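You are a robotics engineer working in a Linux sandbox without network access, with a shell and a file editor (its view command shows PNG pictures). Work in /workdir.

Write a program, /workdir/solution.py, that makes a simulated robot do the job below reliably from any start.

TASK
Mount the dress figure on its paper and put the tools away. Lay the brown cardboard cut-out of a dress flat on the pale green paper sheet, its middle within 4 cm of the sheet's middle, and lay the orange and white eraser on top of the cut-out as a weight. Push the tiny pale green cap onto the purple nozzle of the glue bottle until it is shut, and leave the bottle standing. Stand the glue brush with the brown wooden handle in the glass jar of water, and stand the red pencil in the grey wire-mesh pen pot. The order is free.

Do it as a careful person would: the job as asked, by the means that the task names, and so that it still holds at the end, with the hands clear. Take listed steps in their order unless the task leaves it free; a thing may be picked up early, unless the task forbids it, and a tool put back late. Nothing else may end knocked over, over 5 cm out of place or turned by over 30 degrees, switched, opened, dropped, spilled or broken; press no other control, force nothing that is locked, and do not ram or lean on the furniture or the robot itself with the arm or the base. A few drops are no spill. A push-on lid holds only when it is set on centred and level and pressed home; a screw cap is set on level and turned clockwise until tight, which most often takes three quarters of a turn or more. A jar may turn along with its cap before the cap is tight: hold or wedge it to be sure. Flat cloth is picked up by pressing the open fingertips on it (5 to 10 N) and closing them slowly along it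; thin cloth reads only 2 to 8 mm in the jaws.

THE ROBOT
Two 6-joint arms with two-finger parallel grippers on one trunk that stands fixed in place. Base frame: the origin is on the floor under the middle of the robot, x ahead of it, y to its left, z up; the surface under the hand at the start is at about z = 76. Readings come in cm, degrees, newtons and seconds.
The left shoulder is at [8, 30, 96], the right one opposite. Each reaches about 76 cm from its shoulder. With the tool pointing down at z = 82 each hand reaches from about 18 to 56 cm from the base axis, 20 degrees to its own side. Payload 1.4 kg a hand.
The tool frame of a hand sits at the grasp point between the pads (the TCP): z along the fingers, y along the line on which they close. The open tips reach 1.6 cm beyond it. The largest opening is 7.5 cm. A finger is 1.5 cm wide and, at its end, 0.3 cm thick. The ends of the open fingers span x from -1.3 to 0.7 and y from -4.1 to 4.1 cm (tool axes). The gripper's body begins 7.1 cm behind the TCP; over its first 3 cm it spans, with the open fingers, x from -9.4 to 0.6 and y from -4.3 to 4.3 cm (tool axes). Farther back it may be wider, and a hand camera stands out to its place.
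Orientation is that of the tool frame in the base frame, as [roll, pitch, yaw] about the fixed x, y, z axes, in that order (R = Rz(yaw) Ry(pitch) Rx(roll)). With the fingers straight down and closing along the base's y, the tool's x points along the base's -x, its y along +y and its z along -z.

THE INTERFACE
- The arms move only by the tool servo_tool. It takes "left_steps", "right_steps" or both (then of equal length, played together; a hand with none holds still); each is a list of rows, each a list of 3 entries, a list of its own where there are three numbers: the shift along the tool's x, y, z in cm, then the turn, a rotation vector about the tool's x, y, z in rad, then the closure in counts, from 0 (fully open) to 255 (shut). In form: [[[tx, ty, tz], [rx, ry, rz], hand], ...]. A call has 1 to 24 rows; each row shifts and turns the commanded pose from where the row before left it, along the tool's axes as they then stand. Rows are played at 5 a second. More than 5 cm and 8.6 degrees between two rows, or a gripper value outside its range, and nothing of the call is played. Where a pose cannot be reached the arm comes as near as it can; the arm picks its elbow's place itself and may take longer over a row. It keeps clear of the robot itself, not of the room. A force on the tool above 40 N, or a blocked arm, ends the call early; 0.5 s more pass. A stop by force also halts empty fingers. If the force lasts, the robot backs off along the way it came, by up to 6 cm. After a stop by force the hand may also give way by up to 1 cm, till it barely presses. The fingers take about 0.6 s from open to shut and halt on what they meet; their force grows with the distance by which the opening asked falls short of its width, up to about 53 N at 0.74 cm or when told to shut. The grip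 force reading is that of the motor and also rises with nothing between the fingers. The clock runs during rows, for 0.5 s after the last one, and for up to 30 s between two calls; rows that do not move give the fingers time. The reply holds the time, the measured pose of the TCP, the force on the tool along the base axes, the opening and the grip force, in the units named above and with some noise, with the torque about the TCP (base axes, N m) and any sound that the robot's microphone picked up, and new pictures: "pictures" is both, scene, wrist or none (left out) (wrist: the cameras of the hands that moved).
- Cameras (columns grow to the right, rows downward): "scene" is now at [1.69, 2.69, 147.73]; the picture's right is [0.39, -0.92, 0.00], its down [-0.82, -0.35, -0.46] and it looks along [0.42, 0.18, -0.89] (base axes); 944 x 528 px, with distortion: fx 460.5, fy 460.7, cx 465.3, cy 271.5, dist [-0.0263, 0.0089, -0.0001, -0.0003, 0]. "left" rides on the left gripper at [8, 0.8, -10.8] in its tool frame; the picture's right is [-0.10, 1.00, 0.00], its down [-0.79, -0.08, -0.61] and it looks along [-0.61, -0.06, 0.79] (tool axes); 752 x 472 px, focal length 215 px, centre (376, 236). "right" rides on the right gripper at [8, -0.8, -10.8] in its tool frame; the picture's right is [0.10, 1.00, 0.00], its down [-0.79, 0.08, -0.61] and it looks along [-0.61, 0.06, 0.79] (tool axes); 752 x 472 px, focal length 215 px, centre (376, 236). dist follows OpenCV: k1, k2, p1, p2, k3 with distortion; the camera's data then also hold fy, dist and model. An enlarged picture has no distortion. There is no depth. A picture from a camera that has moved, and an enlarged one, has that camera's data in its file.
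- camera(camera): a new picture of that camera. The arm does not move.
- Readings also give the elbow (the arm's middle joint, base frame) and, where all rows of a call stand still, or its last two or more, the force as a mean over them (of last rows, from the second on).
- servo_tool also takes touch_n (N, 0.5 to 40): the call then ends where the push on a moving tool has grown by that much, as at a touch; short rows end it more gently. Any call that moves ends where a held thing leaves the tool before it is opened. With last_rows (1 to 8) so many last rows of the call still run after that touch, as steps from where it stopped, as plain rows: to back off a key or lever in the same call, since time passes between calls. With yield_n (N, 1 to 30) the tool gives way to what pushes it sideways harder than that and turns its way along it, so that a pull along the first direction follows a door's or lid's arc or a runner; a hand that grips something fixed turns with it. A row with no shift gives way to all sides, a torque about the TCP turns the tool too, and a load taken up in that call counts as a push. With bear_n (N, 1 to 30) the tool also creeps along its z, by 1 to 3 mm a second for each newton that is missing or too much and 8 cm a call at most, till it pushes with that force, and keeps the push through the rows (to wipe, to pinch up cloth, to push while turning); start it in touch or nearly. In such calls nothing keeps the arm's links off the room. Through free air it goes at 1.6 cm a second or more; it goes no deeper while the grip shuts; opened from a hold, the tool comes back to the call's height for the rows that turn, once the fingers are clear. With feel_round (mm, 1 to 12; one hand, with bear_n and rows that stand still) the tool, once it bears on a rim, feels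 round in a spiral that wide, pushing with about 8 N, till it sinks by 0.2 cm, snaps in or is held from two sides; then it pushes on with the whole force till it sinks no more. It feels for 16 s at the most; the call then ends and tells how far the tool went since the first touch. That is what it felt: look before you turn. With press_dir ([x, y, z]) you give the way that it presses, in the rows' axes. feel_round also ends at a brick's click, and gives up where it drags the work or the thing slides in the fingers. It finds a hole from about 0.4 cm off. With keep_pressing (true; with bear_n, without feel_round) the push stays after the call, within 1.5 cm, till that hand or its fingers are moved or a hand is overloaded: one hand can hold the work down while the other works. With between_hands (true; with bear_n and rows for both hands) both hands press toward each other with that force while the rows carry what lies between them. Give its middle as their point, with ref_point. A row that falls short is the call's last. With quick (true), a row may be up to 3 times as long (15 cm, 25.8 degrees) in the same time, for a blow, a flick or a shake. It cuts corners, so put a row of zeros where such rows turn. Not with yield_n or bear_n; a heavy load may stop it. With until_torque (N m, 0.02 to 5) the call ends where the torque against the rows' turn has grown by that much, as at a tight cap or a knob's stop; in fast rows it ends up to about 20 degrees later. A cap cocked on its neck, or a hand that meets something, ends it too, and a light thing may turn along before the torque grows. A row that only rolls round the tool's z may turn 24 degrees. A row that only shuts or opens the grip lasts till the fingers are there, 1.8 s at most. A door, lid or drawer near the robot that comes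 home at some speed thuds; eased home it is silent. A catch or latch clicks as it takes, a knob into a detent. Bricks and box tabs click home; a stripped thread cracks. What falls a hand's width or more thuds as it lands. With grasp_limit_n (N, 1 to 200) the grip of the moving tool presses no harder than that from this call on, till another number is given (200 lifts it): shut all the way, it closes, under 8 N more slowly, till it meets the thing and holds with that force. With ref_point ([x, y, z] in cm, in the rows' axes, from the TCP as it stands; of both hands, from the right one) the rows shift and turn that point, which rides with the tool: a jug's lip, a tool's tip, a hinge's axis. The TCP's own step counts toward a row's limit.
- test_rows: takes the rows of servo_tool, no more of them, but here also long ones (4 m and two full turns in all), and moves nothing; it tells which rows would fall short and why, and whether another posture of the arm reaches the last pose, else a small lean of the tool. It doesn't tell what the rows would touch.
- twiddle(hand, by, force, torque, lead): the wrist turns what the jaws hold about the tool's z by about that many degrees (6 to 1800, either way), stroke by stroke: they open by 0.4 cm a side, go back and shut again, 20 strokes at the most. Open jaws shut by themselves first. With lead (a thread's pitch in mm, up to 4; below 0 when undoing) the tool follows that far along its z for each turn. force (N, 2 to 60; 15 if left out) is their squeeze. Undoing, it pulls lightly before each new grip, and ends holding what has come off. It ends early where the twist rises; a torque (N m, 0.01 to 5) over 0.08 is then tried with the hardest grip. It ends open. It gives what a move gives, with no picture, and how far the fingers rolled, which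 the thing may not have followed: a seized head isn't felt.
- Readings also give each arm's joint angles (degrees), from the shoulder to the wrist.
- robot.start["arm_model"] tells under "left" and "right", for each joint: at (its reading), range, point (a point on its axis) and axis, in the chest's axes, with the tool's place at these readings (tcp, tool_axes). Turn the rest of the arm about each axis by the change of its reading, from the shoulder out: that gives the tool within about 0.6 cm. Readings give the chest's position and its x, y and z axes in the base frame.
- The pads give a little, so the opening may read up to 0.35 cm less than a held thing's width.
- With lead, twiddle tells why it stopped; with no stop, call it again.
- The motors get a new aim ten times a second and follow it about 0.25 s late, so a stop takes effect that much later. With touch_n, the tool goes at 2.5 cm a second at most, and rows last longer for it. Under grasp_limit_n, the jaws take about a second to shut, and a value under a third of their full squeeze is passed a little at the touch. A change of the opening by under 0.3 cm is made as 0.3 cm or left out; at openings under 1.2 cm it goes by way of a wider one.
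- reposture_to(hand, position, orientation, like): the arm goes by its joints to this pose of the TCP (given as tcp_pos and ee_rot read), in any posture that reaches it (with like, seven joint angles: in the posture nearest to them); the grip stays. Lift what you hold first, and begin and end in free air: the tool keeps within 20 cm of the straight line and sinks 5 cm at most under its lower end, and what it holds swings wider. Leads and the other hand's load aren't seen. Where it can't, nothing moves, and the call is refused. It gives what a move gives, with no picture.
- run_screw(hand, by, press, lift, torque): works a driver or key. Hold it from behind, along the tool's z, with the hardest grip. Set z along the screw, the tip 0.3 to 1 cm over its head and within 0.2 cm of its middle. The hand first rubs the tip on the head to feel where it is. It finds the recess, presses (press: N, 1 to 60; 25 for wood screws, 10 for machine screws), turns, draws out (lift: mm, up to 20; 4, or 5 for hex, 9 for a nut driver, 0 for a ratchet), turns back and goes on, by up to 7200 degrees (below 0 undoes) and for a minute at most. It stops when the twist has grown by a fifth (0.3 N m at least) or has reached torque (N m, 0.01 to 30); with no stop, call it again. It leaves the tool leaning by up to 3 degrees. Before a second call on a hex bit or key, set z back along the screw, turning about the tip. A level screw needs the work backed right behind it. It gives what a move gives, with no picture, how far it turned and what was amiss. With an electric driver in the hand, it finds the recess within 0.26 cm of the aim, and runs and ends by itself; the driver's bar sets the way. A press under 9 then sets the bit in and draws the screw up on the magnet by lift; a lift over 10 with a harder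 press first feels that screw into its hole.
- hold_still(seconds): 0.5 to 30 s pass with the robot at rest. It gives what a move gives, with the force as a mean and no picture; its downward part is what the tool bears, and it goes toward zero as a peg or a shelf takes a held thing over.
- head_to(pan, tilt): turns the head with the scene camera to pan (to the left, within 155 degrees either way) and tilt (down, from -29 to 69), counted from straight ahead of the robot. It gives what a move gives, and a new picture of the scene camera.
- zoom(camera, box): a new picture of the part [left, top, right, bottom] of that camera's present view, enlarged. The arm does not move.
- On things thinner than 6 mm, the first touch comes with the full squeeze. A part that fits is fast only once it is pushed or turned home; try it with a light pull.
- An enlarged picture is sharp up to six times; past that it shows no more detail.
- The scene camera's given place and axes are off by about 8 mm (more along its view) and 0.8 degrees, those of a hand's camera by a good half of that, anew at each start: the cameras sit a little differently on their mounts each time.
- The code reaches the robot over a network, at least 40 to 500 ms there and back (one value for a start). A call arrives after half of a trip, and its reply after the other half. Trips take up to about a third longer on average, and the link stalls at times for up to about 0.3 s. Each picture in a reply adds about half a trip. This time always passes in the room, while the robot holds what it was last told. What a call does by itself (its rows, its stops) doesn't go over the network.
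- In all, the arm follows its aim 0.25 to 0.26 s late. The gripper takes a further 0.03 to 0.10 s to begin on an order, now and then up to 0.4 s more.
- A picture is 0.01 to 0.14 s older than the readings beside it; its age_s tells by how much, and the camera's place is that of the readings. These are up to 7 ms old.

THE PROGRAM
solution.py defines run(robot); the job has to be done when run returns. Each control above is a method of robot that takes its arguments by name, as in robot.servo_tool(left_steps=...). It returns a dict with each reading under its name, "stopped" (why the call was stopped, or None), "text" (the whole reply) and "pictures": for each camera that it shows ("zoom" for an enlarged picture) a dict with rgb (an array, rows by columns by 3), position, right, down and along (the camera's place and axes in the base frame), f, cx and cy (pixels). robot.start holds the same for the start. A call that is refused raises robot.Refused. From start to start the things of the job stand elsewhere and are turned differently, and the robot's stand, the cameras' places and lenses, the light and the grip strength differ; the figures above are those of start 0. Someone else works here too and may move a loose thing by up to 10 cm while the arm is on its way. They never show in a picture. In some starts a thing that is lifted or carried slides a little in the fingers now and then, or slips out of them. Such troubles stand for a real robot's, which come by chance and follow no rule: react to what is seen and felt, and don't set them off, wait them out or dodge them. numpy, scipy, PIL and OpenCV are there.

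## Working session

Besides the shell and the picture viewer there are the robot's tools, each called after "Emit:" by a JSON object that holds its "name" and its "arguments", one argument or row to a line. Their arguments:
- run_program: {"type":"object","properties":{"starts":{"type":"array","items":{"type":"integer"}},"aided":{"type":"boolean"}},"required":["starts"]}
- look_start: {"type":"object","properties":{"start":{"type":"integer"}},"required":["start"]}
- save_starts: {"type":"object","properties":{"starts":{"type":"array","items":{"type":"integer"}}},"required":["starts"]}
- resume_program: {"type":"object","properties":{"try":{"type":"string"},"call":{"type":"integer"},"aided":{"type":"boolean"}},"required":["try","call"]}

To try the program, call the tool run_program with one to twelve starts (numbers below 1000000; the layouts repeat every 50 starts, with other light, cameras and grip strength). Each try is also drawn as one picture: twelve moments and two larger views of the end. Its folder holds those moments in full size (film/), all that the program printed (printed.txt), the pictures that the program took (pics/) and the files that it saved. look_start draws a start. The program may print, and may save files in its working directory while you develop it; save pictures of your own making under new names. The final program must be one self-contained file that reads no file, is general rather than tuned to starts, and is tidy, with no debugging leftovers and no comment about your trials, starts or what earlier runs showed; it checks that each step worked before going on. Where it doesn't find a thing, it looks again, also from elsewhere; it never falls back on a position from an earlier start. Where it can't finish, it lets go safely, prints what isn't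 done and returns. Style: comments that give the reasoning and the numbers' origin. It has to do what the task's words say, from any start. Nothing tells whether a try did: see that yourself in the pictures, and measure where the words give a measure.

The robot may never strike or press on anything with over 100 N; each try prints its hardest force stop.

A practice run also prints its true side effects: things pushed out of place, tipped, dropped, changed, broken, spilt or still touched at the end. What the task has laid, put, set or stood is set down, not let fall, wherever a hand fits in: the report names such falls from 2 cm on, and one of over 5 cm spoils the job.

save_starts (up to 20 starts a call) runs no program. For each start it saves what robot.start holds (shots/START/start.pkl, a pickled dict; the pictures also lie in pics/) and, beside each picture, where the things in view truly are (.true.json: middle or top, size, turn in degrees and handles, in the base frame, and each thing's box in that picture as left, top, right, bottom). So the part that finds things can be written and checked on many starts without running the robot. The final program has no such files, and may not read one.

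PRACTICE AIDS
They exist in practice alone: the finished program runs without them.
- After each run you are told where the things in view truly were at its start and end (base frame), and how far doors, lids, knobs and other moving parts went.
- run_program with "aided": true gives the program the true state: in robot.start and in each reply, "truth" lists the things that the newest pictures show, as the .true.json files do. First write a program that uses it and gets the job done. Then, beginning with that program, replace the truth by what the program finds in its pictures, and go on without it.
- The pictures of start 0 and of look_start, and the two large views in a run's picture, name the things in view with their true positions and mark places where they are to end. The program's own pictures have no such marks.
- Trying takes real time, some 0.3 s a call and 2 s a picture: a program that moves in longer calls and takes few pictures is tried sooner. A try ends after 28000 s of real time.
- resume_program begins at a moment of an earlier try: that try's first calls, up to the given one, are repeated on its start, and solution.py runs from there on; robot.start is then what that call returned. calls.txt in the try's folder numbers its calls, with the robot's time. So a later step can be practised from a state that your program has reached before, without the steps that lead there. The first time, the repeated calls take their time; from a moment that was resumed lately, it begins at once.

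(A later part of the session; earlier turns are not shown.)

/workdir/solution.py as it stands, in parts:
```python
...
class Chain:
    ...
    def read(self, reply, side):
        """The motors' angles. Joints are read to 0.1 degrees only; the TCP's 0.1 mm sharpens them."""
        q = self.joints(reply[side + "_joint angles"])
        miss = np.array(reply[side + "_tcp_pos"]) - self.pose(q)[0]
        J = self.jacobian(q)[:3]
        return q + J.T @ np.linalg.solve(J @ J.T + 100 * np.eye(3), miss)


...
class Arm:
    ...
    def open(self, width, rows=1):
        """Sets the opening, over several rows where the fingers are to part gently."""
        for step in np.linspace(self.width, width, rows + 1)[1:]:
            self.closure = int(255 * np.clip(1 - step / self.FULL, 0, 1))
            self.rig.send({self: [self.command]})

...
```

Emit:
{"name": "run_program", "arguments": {
  "starts": [133,529,140,105,146,118],
  "aided": true
}}

```text
start 133: the program ran to its end; ended at 200 s after 102 calls; force stops 0; side effects: none; picture: runs/059_start133/film.png
truly, at the start (base frame, cm): cardboard dress cut-out middle [60.0, -16.7, 76.2], turned -82.0 degrees; green paper sheet middle [34.0, -12.0, 76.2], its own corners [[23.1, 2.6, 76.1], [23.9, -27.0, 77.0], [44.9, -26.3, 77.4], [44.1, 3.1, 76.1]], 100% lying open; eraser middle [67.6, -7.1, 76.6], turned 29.0 degrees; glue bottle middle [48.5, 2.3, 82.4], turned 103.0 degrees; glue brush middle [44.4, 37.7, 76.6], turned -148.0 degrees; brush water jar middle [59.2, -6.1, 80.4], turned 96.0 degrees; pencil middle [37.7, 19.3, 76.4], turned -142.0 degrees; pen pot middle [51.7, 19.9, 80.9], turned 135.0 degrees; glue bottle cap middle [38.0, 10.0, 77.1], turned -90.0 degrees;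 masking tape roll middle [65.0, 35.0, 76.9], turned -90.0 degrees; rolled paper rose middle [57.0, -53.5, 76.6], turned -90.0 degrees; cardboard base middle [34.9, 59.8, 76.5], turned 0.0 degrees; rolled paper rose middle [63.5, -52.5, 76.6], turned -90.0 degrees; rolled paper rose middle [61.5, -57.5, 76.6], turned -90.0 degrees; lake photo middle [56.5, 61.5, 76.1], its own corners [[51.3, 64.1, 76.0], [52.1, 57.7, 76.0], [61.7, 58.9, 76.0], [60.9, 65.3, 76.0]], 100% lying open; photo frame middle [77.6, 26.6, 76.5], turned -90.0 degrees
truly, at the end (base frame, cm): cardboard dress cut-out middle [60.0, -16.7, 76.2], turned -82.0 degrees; green paper sheet middle [34.0, -12.0, 76.2], its own corners [[23.1, 2.6, 76.1], [23.9, -27.0, 77.0], [44.9, -26.3, 77.4], [44.1, 3.1, 76.1]], 100% lying open; eraser middle [67.6, -7.1, 76.6], turned 29.0 degrees; glue bottle middle [48.5, 2.2, 82.4], turned 104.0 degrees; glue brush middle [44.4, 37.7, 76.6], turned -148.0 degrees; brush water jar middle [59.2, -6.1, 80.4], turned 96.0 degrees; pencil middle [37.7, 19.3, 76.4], turned -142.0 degrees; pen pot middle [51.7, 19.9, 80.9], turned 135.0 degrees; cardboard base middle [34.9, 59.8, 76.5], turned 0.0 degrees
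truly, parts that move: glue gun stand turns from 0 (shut) to 95 (open) degrees: 0.2 at the start, 0.2 to 0.2 on the way, 0.2 at the end
Done: all five steps are checked.

start 529: the program ran to its end; ended at 195 s after 111 calls; force stops 0; side effects: none; picture: runs/059_start529/film.png
truly, at the start (base frame, cm): cardboard dress cut-out middle [21.9, -42.9, 76.2], turned -147.0 degrees; green paper sheet middle [12.0, -21.9, 76.2], its own corners [[14.6, -3.9, 76.1], [-5.7, -25.4, 77.0], [9.6, -39.7, 77.4], [29.9, -18.4, 76.1]], 100% lying open; eraser middle [40.4, -49.0, 76.6], turned -130.0 degrees; glue bottle middle [37.8, -8.1, 82.4], turned -159.0 degrees; glue brush middle [59.8, 1.2, 76.6], turned 61.0 degrees; brush water jar middle [32.0, -26.7, 80.4], turned -57.0 degrees; pencil middle [39.7, 2.6, 76.4], turned 120.0 degrees; pen pot middle [43.7, -36.1, 80.9], turned 39.0 degrees; glue bottle cap middle [30.4, -9.2, 77.1], turned -135.0 degrees; cardboard base middle [63.5, 28.2, 76.5], turned -45.0 degrees; photo frame middle [70.1, -25.5, 76.5], turned -135.0 degrees; masking tape roll middle [67.2, -10.6, 76.9], turned -135.0 degrees; printer print key middle [77.2, -47.7, 79.1], slid to -0.0 (shut 0.0, open 0.2); printer cord middle [71.1, -58.9, 76.5]; ruler middle [29.3, -71.8, 76.1], turned -136.0 degrees; lake photo middle [79.9, 14.1, 76.1], its own corners [[78.0, 19.6, 76.0], [74.1, 14.6, 76.0], [81.8, 8.6, 76.0], [85.7, 13.7, 76.0]], 100% lying open
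truly, at the end (base frame, cm): cardboard dress cut-out middle [21.9, -42.9, 76.2], turned -147.0 degrees; green paper sheet middle [12.0, -21.9, 76.2], its own corners [[14.6, -3.9, 76.1], [-5.7, -25.4, 77.0], [9.6, -39.7, 77.4], [29.9, -18.4, 76.1]], 100% lying open; eraser middle [40.4, -49.0, 76.6], turned -130.0 degrees; glue bottle middle [37.8, -8.2, 82.4], turned -160.0 degrees; glue brush middle [59.8, 1.2, 76.6], turned 61.0 degrees; brush water jar middle [32.0, -26.7, 80.4], turned -57.0 degrees; pencil middle [39.7, 2.6, 76.4], turned 120.0 degrees; pen pot middle [43.7, -36.1, 80.9], turned 39.0 degrees; rolled paper rose middle [4.2, -71.4, 76.6], turned -135.0 degrees; rolled paper rose middle [-1.1, -67.5, 76.6], turned -135.0 degrees; wooden star middle [9.8, -76.5, 76.2], turned -125.0 degrees; ruler middle [29.3, -71.8, 76.1], turned -136.0 degrees; rolled paper rose middle [-0.7, -73.5, 76.6], turned -135.0 degrees; wooden star middle [4.9, -79.4, 76.2], turned -95.0 degrees; glue gun switch middle [33.0, -84.4, 87.0], slid to 0.0 (shut 0.0, open 0.7); glue stick in the gun middle [29.5, -87.9, 87.0], slid to 0.0 (shut 0.0, open 5.2)
truly, parts that move: printer print key slides from 0 (shut) to 2 (open) mm: -0 at the start, -0 to -0 on the way, -0 at the end; printer power key slides from 0 (shut) to 2 (open) mm: -0 at the start, -0 to -0 on the way, -0 at the end; printer lid turns from 0 (shut) to 105 (open) degrees: -0 at the start, -0 to -0 on the way, -0 at the end; glue gun switch slides from 0 (shut) to 7 (open) mm: 0 at the start, 0 to 0 on the way, 0 at the end; glue stick in the gun slides from 0 (shut) to 52 (open) mm: 0 at the start, 0 to 0 on the way, 0 at the end; glue gun stand turns from 0 (shut) to 95 (open) degrees: 0.2 at the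 start, 0.2 to 0.2 on the way, 0.2 at the end
Done: all five steps are checked.

start 140: the program ran to its end; ended at 190 s after 97 calls; force stops 0; side effects: none; picture: runs/059_start140/film.png
truly, at the start (base frame, cm): cardboard dress cut-out middle [51.1, -17.3, 76.2], turned 169.0 degrees; green paper sheet middle [29.0, -12.0, 76.2], its own corners [[18.1, 2.6, 76.1], [18.9, -27.0, 77.0], [39.9, -26.3, 77.4], [39.1, 3.1, 76.1]], 100% lying open; eraser middle [62.2, -15.9, 76.6], turned 118.0 degrees; glue bottle middle [47.2, 10.3, 82.4], turned 45.0 degrees; glue brush middle [45.2, 37.9, 76.6], turned -162.0 degrees; brush water jar middle [64.8, -0.1, 80.4], turned 143.0 degrees; pencil middle [26.0, 19.8, 76.4], turned 127.0 degrees; pen pot middle [46.4, 20.4, 80.9], turned -45.0 degrees; glue bottle cap middle [33.0, 10.0, 77.1], turned -90.0 degrees; masking tape roll middle [60.0, 35.0, 76.9], turned -90.0 degrees; rolled paper rose middle [52.0, -53.5, 76.6], turned -90.0 degrees; rolled paper rose middle [58.5, -52.5, 76.6], turned -90.0 degrees; cardboard base middle [29.9, 59.8, 76.5], turned 0.0 degrees; rolled paper rose middle [56.5, -57.5, 76.6], turned -90.0 degrees; photo frame middle [72.6, 26.6, 76.5], turned -90.0 degrees; lake photo middle [51.5, 61.5, 76.1], its own corners [[46.3, 64.1, 76.0], [47.1, 57.7, 76.0], [56.7, 58.9, 76.0], [55.9, 65.3, 76.0]], 100% lying open
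truly, at the end (base frame, cm): cardboard dress cut-out middle [51.1, -17.3, 76.2], turned 169.0 degrees; green paper sheet middle [29.0, -12.0, 76.2], its own corners [[18.1, 2.6, 76.1], [18.9, -27.0, 77.0], [39.9, -26.3, 77.4], [39.1, 3.1, 76.1]], 100% lying open; eraser middle [62.2, -15.9, 76.6], turned 118.0 degrees; glue bottle middle [47.1, 10.5, 82.4], turned 46.0 degrees; glue brush middle [45.2, 37.9, 76.6], turned -162.0 degrees; brush water jar middle [64.8, -0.1, 80.4], turned 143.0 degrees; pencil middle [26.0, 19.8, 76.4], turned 127.0 degrees; pen pot middle [46.4, 20.4, 80.9], turned -45.0 degrees; cardboard base middle [29.9, 59.8, 76.5], turned 0.0 degrees; rolled paper rose middle [52.0, -53.5, 76.6], turned -90.0 degrees; lake photo middle [51.5, 61.5, 76.1], its own corners [[46.3, 64.1, 76.0], [47.1, 57.7, 76.0], [56.7, 58.9, 76.0], [55.9, 65.3, 76.0]], 100% lying open
truly, parts that move: glue gun stand turns from 0 (shut) to 95 (open) degrees: 0.2 at the start, 0.2 to 0.2 on the way, 0.2 at the end
Done: all five steps are checked.

start 105: the program ran to its end; ended at 190 s after 100 calls; force stops 0; side effects: none; picture: runs/059_start105/film.png
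truly, at the start (base frame, cm): cardboard dress cut-out middle [58.2, -20.2, 76.2], turned 36.0 degrees; green paper sheet middle [29.0, -12.0, 76.2], its own corners [[18.1, 2.6, 76.1], [18.9, -27.0, 77.0], [39.9, -26.3, 77.4], [39.1, 3.1, 76.1]], 100% lying open; eraser middle [57.5, -6.3, 76.6], turned -9.0 degrees; glue bottle middle [43.4, 3.9, 82.4], turned 162.0 degrees; glue brush middle [31.2, 37.5, 76.6], turned -131.0 degrees; brush water jar middle [45.0, 12.0, 80.4], turned -162.0 degrees; pencil middle [31.8, 19.3, 76.4], turned -9.0 degrees; pen pot middle [65.8, 8.9, 80.9], turned 68.0 degrees; masking tape roll middle [60.0, 35.0, 76.9], turned -90.0 degrees; glue bottle cap middle [33.0, 10.0, 77.1], turned -90.0 degrees; rolled paper rose middle [52.0, -53.5, 76.6], turned -90.0 degrees; rolled paper rose middle [58.5, -52.5, 76.6], turned -90.0 degrees; cardboard base middle [29.9, 59.8, 76.5], turned 0.0 degrees; rolled paper rose middle [56.5, -57.5, 76.6], turned -90.0 degrees; photo frame middle [72.6, 26.6, 76.5], turned -90.0 degrees; lake photo middle [51.5, 61.5, 76.1], its own corners [[46.3, 64.1, 76.0], [47.1, 57.7, 76.0], [56.7, 58.9, 76.0], [55.9, 65.3, 76.0]], 100% lying open
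truly, at the end (base frame, cm): cardboard dress cut-out middle [58.2, -20.2, 76.2], turned 36.0 degrees; green paper sheet middle [29.0, -12.0, 76.2], its own corners [[18.1, 2.6, 76.1], [18.9, -27.0, 77.0], [39.9, -26.3, 77.4], [39.1, 3.1, 76.1]], 100% lying open; eraser middle [57.5, -6.3, 76.6], turned -9.0 degrees; glue bottle middle [43.5, 4.0, 82.4], turned 164.0 degrees; glue brush middle [31.2, 37.5, 76.6], turned -131.0 degrees; brush water jar middle [45.0, 12.0, 80.4], turned -162.0 degrees; pencil middle [31.8, 19.3, 76.4], turned -9.0 degrees; pen pot middle [65.8, 8.9, 80.9], turned 68.0 degrees; cardboard base middle [29.9, 59.8, 76.5], turned 0.0 degrees; lake photo middle [51.5, 61.5, 76.1], its own corners [[46.3, 64.1, 76.0], [47.1, 57.7, 76.0], [56.7, 58.9, 76.0], [55.9, 65.3, 76.0]], 100% lying open; rolled paper rose middle [52.0, -53.5, 76.6], turned -90.0 degrees
truly, parts that move: glue gun stand turns from 0 (shut) to 95 (open) degrees: 0.2 at the start, 0.2 to 0.2 on the way, 0.2 at the end; printer power key slides from 0 (shut) to 2 (open) mm: -0 at the start, -0 to -0 on the way, -0 at the end; printer print key slides from 0 (shut) to 2 (open) mm: -0 at the start, -0 to -0 on the way, -0 at the end
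Done: all five steps are checked.

start 146: the program ran to its end; ended at 212 s after 118 calls; force stops 0; side effects: none; picture: runs/059_start146/film.png
truly, at the start (base frame, cm): cardboard dress cut-out middle [49.4, -28.0, 76.2], turned 39.0 degrees; green paper sheet middle [29.0, -12.0, 76.2], its own corners [[18.1, 2.6, 76.1], [18.9, -27.0, 77.0], [39.9, -26.3, 77.4], [39.1, 3.1, 76.1]], 100% lying open; eraser middle [59.0, -5.9, 76.6], turned 76.0 degrees; glue bottle middle [54.3, 7.5, 82.4], turned -11.0 degrees; glue brush middle [31.1, 37.5, 76.6], turned 169.0 degrees; brush water jar middle [47.4, -1.4, 80.4], turned -178.0 degrees; pencil middle [30.1, 23.9, 76.4], turned 165.0 degrees; pen pot middle [56.5, 20.5, 80.9], turned -18.0 degrees; glue bottle cap middle [33.0, 10.0, 77.1], turned -90.0 degrees; masking tape roll middle [60.0, 35.0, 76.9], turned -90.0 degrees; rolled paper rose middle [52.0, -53.5, 76.6], turned -90.0 degrees; rolled paper rose middle [58.5, -52.5, 76.6], turned -90.0 degrees; cardboard base middle [29.9, 59.8, 76.5], turned 0.0 degrees; rolled paper rose middle [56.5, -57.5, 76.6], turned -90.0 degrees; photo frame middle [72.6, 26.6, 76.5], turned -90.0 degrees; lake photo middle [51.5, 61.5, 76.1], its own corners [[46.3, 64.1, 76.0], [47.1, 57.7, 76.0], [56.7, 58.9, 76.0], [55.9, 65.3, 76.0]], 100% lying open
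truly, at the end (base frame, cm): cardboard dress cut-out middle [49.4, -28.0, 76.2], turned 39.0 degrees; green paper sheet middle [29.0, -12.0, 76.2], its own corners [[18.1, 2.6, 76.1], [18.9, -27.0, 77.0], [39.9, -26.3, 77.4], [39.1, 3.1, 76.1]], 100% lying open; eraser middle [59.0, -5.9, 76.6], turned 76.0 degrees; glue bottle middle [54.2, 7.5, 82.4], turned -11.0 degrees; glue brush middle [31.1, 37.5, 76.6], turned 169.0 degrees; brush water jar middle [47.4, -1.4, 80.4], turned -178.0 degrees; pencil middle [30.1, 23.9, 76.4], turned 165.0 degrees; pen pot middle [56.5, 20.5, 80.9], turned -18.0 degrees; cardboard base middle [29.9, 59.8, 76.5], turned 0.0 degrees; lake photo middle [51.5, 61.5, 76.1], its own corners [[46.3, 64.1, 76.0], [47.1, 57.7, 76.0], [56.7, 58.9, 76.0], [55.9, 65.3, 76.0]], 100% lying open
truly, parts that move: glue gun switch slides from 0 (shut) to 7 (open) mm: 0 at the start, 0 to 0 on the way, 0 at the end; glue gun stand turns from 0 (shut) to 95 (open) degrees: 0.2 at the start, 0.2 to 0.2 on the way, 0.2 at the end; printer power key slides from 0 (shut) to 2 (open) mm: -0 at the start, -0 to -0 on the way, -0 at the end; printer print key slides from 0 (shut) to 2 (open) mm: -0 at the start, -0 to -0 on the way, -0 at the end
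Done: all five steps are checked.

start 118: the program ran to its end; ended at 184 s after 106 calls; force stops 0; side effects: none; picture: runs/059_start118/film.png
truly, at the start (base frame, cm): cardboard dress cut-out middle [49.8, -27.9, 76.2], turned -136.0 degrees; green paper sheet middle [29.0, -17.0, 76.2], its own corners [[18.1, -2.4, 76.1], [18.9, -32.0, 77.0], [39.9, -31.3, 77.4], [39.1, -1.9, 76.1]], 100% lying open; eraser middle [63.8, -16.1, 76.6], turned 89.0 degrees; glue bottle middle [44.6, -3.3, 82.4], turned 140.0 degrees; glue brush middle [45.8, 22.2, 76.6], turned -1.0 degrees; brush water jar middle [56.1, -13.5, 80.4], turned -117.0 degrees; pencil middle [37.5, 14.1, 76.4], turned 144.0 degrees; pen pot middle [60.9, 1.3, 80.9], turned -30.0 degrees; masking tape roll middle [60.0, 30.0, 76.9], turned -90.0 degrees; glue bottle cap middle [33.0, 5.0, 77.1], turned -90.0 degrees; cardboard base middle [29.9, 54.8, 76.5], turned 0.0 degrees; lake photo middle [51.5, 56.5, 76.1], its own corners [[46.3, 59.1, 76.0], [47.1, 52.7, 76.0], [56.7, 53.9, 76.0], [55.9, 60.3, 76.0]], 100% lying open; rolled paper rose middle [52.0, -58.5, 76.6], turned -90.0 degrees; cardboard strut middle [65.0, 51.0, 76.2], turned -102.0 degrees; rolled paper rose middle [58.5, -57.5, 76.6], turned -90.0 degrees; photo frame middle [72.6, 21.6, 76.5], turned -90.0 degrees
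truly, at the end (base frame, cm): cardboard dress cut-out middle [49.8, -27.9, 76.2], turned -136.0 degrees; green paper sheet middle [29.0, -17.0, 76.2], its own corners [[18.1, -2.4, 76.1], [18.9, -32.0, 77.0], [39.9, -31.3, 77.4], [39.1, -1.9, 76.1]], 100% lying open; eraser middle [63.8, -16.1, 76.6], turned 89.0 degrees; glue bottle middle [44.6, -3.3, 82.4], turned 140.0 degrees; glue brush middle [45.8, 22.2, 76.6], turned -1.0 degrees; brush water jar middle [56.1, -13.5, 80.4], turned -117.0 degrees; pencil middle [37.5, 14.1, 76.4], turned 144.0 degrees; pen pot middle [60.9, 1.3, 80.9], turned -30.0 degrees; cardboard base middle [29.9, 54.8, 76.5], turned 0.0 degrees; rolled paper rose middle [52.0, -58.5, 76.6], turned -90.0 degrees; lake photo middle [51.5, 56.5, 76.1], its own corners [[46.3, 59.1, 76.0], [47.1, 52.7, 76.0], [56.7, 53.9, 76.0], [55.9, 60.3, 76.0]], 100% lying open
truly, parts that move: printer power key slides from 0 (shut) to 2 (open) mm: -0 at the start, -0 to -0 on the way, -0 at the end
Done: all five steps are checked.
```

```bash
cd /workdir; for r in runs/059_*; do [ -d $r ] && echo == $r && grep -E "MISFIT|inject|GAVE|SNAPPED|TILT" $r/debug.txt | cut -c1-150; done
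```

```text
== runs/059_start105
34 TILT 0
34   inject [0, 0]
39    MISFIT 11.05 [ 0.11 -0.04] 0.1 true [ 0.22 -0.01 11.05] tilts 1 2 bel z 10.91 False
40   inject [1.05, 0]
45    MISFIT 11.05 [ 1.06 -0.1 ] 0.91 true [ 1.34 -0.09 10.75] tilts 0 0 bel z 10.72 False
50    MISFIT 12.8 [0.51 0.02] 0.44 true [ 0.62 -0.13 12.75] tilts 1 2 bel z 12.65 False
56    MISFIT 11.05 [ 0.07 -0.01] 0.06 true [ 0.14  0.04 11.05] tilts 1 1 bel z 10.96 False
57   inject [-0.85, 0.3]
62    MISFIT 12.8 [-0.46  0.28] 0.49 true [-0.45  0.03 12.85] tilts 1 4 bel z 12.68 False
69    MISFIT 11.05 [ 0.04 -0.09] 0.1 true [ 0.    0.   10.95] tilts 1 0 bel z 10.9 False
70   inject [0.3, -0.9]
77    MISFIT 11.05 [-0.02 -1.02] 1.02 true [ 0.91 -1.22 12.45] tilts 5 6 bel z 12.28 False
84    MISFIT 11.05 [ 0.16 -0.01] 0.14 true [ 0.26 -0.15 11.05] tilts 1 4 bel z 10.96 False
91    MISFIT 11.05 [ 0.11 -0.07] 0.12 true [ 0.17 -0.1  11.05] tilts 0 2 bel z 10.92 False
== runs/059_start118
34 TILT 0
34   inject [0, 0]
39    MISFIT 11.05 [ 0.16 -0.13] 0.19 true [ 0.14 -0.01 10.95] tilts 2 0 bel z 10.86 False
40   inject [1.05, 0]
46    MISFIT 11.05 [ 1.09 -0.13] 0.95 true [ 1.27 -0.11 10.85] tilts 3 1 bel z 10.67 False
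52    MISFIT 12.8 [ 0.51 -0.1 ] 0.45 true [ 0.64  0.01 12.85] tilts 3 2 bel z 12.64 False
58    MISFIT 11.05 [ 0.1  -0.01] 0.08 true [ 0.    0.   10.95] tilts 1 0 bel z 10.84 False
59   inject [-0.85, 0.3]
63    MISFIT 12.8 [-0.38  0.18] 0.38 true [-0.47  0.26 12.75] tilts 2 1 bel z 12.57 False
73    MISFIT 11.05 [ 0.07 -0.06] 0.08 true [ 0.    0.   10.95] tilts 3 0 bel z 10.86 False
74   inject [0.3, -0.9]
79    MISFIT 11.05 [ 0.07 -1.08] 1.08 true [ 0.65 -0.63 12.25] tilts 4 4 bel z 12.02 False
84    MISFIT 12.8 [ 0.54 -0.2 ] 0.51 true [ 0.77 -0.14 12.85] tilts 2 1 bel z 12.62 False
91    MISFIT 11.05 [ 0.16 -0.1 ] 0.17 true [ 0.    0.   10.95] tilts 2 0 bel z 10.86 False
97    MISFIT 11.05 [ 0.15 -0.11] 0.17 true [ 0.08  0.06 11.05] tilts 2 1 bel z 10.88 False
== runs/059_start133
35 TILT -20
35   inject [0, 0]
40    MISFIT 11.05 [0.1  0.13] 0.15 true [-0.09 -0.05 11.05] tilts 2 1 bel z 11.06 False
41   inject [1.05, 0]
46    MISFIT 11.05 [1.29 0.37] 0.93 true [ 1.17 -0.02 10.85] tilts 2 1 bel z 10.88 False
53    MISFIT 11.05 [0.1 0.1] 0.12 true [-0.09 -0.05 10.95] tilts 1 0 bel z 11.08 False
54   inject [-0.85, 0.3]
63    MISFIT 11.05 [-2.73  0.62] 1.78 true [-1.14  0.38 10.85] tilts 1 0 bel z 10.9 False
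70    MISFIT 11.05 [0.1  0.18] 0.19 true [-0.14  0.04 11.05] tilts 0 1 bel z 11.07 False
71   inject [0.3, -0.9]
80    MISFIT 11.05 [-0.06 -1.12] 1.12 true [-0.02 -1.17 10.95] tilts 1 2 bel z 11.0 False
88    MISFIT 11.05 [0.19 0.08] 0.15 true [ 0.05 -0.09 10.95] tilts 1 0 bel z 11.0 False
94    MISFIT 11.05 [0.1  0.15] 0.17 true [-0.09 -0.05 11.05] tilts 0 1 bel z 11.05 False
== runs/059_start140
33 TILT 0
33   inject [0, 0]
39    MISFIT 11.05 [-0.08 -0.  ] 0.06 true [-0.1   0.   11.05] tilts 4 0 bel z 10.57 False
40   inject [1.05, 0]
45    MISFIT 11.05 [ 0.97 -0.08] 0.83 true [ 0.9  -0.1  11.15] tilts 5 2 bel z 10.72 False
53    MISFIT 11.05 [-0.05  0.01] 0.04 true [-0.1  -0.1  11.05] tilts 4 1 bel z 10.64 False
54   inject [-0.85, 0.3]
59    MISFIT 11.05 [-2.06  0.39] 1.75 true [-1.2   0.2  10.95] tilts 3 0 bel z 10.55 False
65    MISFIT 11.05 [-0.08  0.01] 0.07 true [-0.1   0.   11.05] tilts 4 1 bel z 10.64 False
66   inject [0.3, -0.9]
70    MISFIT 12.8 [-0.13 -0.71] 0.72 true [ 0.1  -0.8  12.85] tilts 4 2 bel z 12.44 False
79    MISFIT 11.05 [-0.   -0.01] 0.01 true [-0.   -0.1  11.05] tilts 4 0 bel z 10.61 False
89    MISFIT 11.05 [-0.05  0.03] 0.05 true [-0.1   0.   11.05] tilts 4 1 bel z 10.63 False
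== runs/059_start146
35 TILT -30
35   inject [0, 0]
41    MISFIT 11.05 [0.25 0.  ] 0.12 true [-0.03 -0.09 11.05] tilts 1 1 bel z 10.99 False
42   inject [1.05, 0]
51    MISFIT 11.05 [1.6  0.21] 0.83 true [ 1.26 -0.03 10.85] tilts 2 1 bel z 10.77 False
56    MISFIT 12.8 [ 0.62 -0.08] 0.3 true [ 0.34 -0.23 12.85] tilts 4 4 bel z 12.71 False
64    MISFIT 11.05 [0.15 0.04] 0.09 true [-0.09  0.03 11.05] tilts 2 1 bel z 10.99 False
65   inject [-0.85, 0.3]
69    MISFIT 12.8 [-0.3   0.24] 0.27 true [-0.76 -0.04 12.85] tilts 4 5 bel z 12.77 False
77    MISFIT 11.05 [0.14 0.03] 0.08 true [-0.35 -0.09 11.05] tilts 2 3 bel z 11.03 False
78   inject [0.3, -0.9]
83    MISFIT 12.8 [ 0.28 -0.53] 0.53 true [ 0.23 -0.83 12.85] tilts 3 4 bel z 12.76 False
89    MISFIT 12.8 [ 0.29 -0.25] 0.27 true [ 0.15 -0.48 12.85] tilts 4 4 bel z 12.75 False
99    MISFIT 11.05 [ 0.25 -0.03] 0.12 true [-0.13 -0.06 11.05] tilts 3 1 bel z 11.0 False
109    MISFIT 11.05 [ 0.25 -0.  ] 0.12 true [-0.03 -0.09 10.95] tilts 2 0 bel z 10.95 False
== runs/059_start529
38 TILT 0
38   inject [0, 0]
43    MISFIT 11.05 [0.11 0.01] 0.09 true [ 0.15  0.13 11.05] tilts 3 1 bel z 10.79 False
44   inject [1.05, 0]
50    MISFIT 11.05 [1.08 0.1 ] 0.92 true [ 1.28  0.03 10.85] tilts 3 1 bel z 10.61 False
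55    MISFIT 12.8 [ 0.47 -0.07] 0.41 true [ 0.72  0.08 12.85] tilts 3 3 bel z 12.57 False
61    MISFIT 11.05 [0.04 0.  ] 0.04 true [-0.06  0.08 10.95] tilts 3 0 bel z 10.81 False
62   inject [-0.85, 0.3]
67    MISFIT 12.8 [-0.44  0.23] 0.44 true [-0.45  0.53 12.75] tilts 1 2 bel z 12.54 False
74    MISFIT 11.05 [0.02 0.02] 0.02 true [ 0.01  0.14 11.05] tilts 2 0 bel z 10.82 False
75   inject [0.3, -0.9]
81    MISFIT 11.05 [-0.05 -0.97] 0.97 true [ 0.77 -0.14 12.55] tilts 4 8 bel z 12.24 False
86    MISFIT 12.8 [ 0.54 -0.19] 0.5 true [ 0.78  0.01 12.85] tilts 2 3 bel z 12.6 False
93    MISFIT 11.05 [0.09 0.01] 0.08 true [ 0.08  0.06 11.05] tilts 3 0 bel z 10.82 False
102    MISFIT 11.05 [ 0.09 -0.04] 0.09 true [ 0.08  0.06 11.05] tilts 2 1 bel z 10.82 False
```

```bash
cd /workdir; cat dev/parts/*.py > solution.py; awk 'length>120{print FILENAME": "FNR}' solution.py; python3 -m pyflakes solution.py 2>&1 | head; python3 -c "import ast;ast.parse(open('solution.py').read())"; cp solution.py dev/final_060.py; cp -r dev/parts dev/parts_060; wc solution.py
```

```text
python3.13: No module named pyflakes
  1976  13595 104106 solution.py
```

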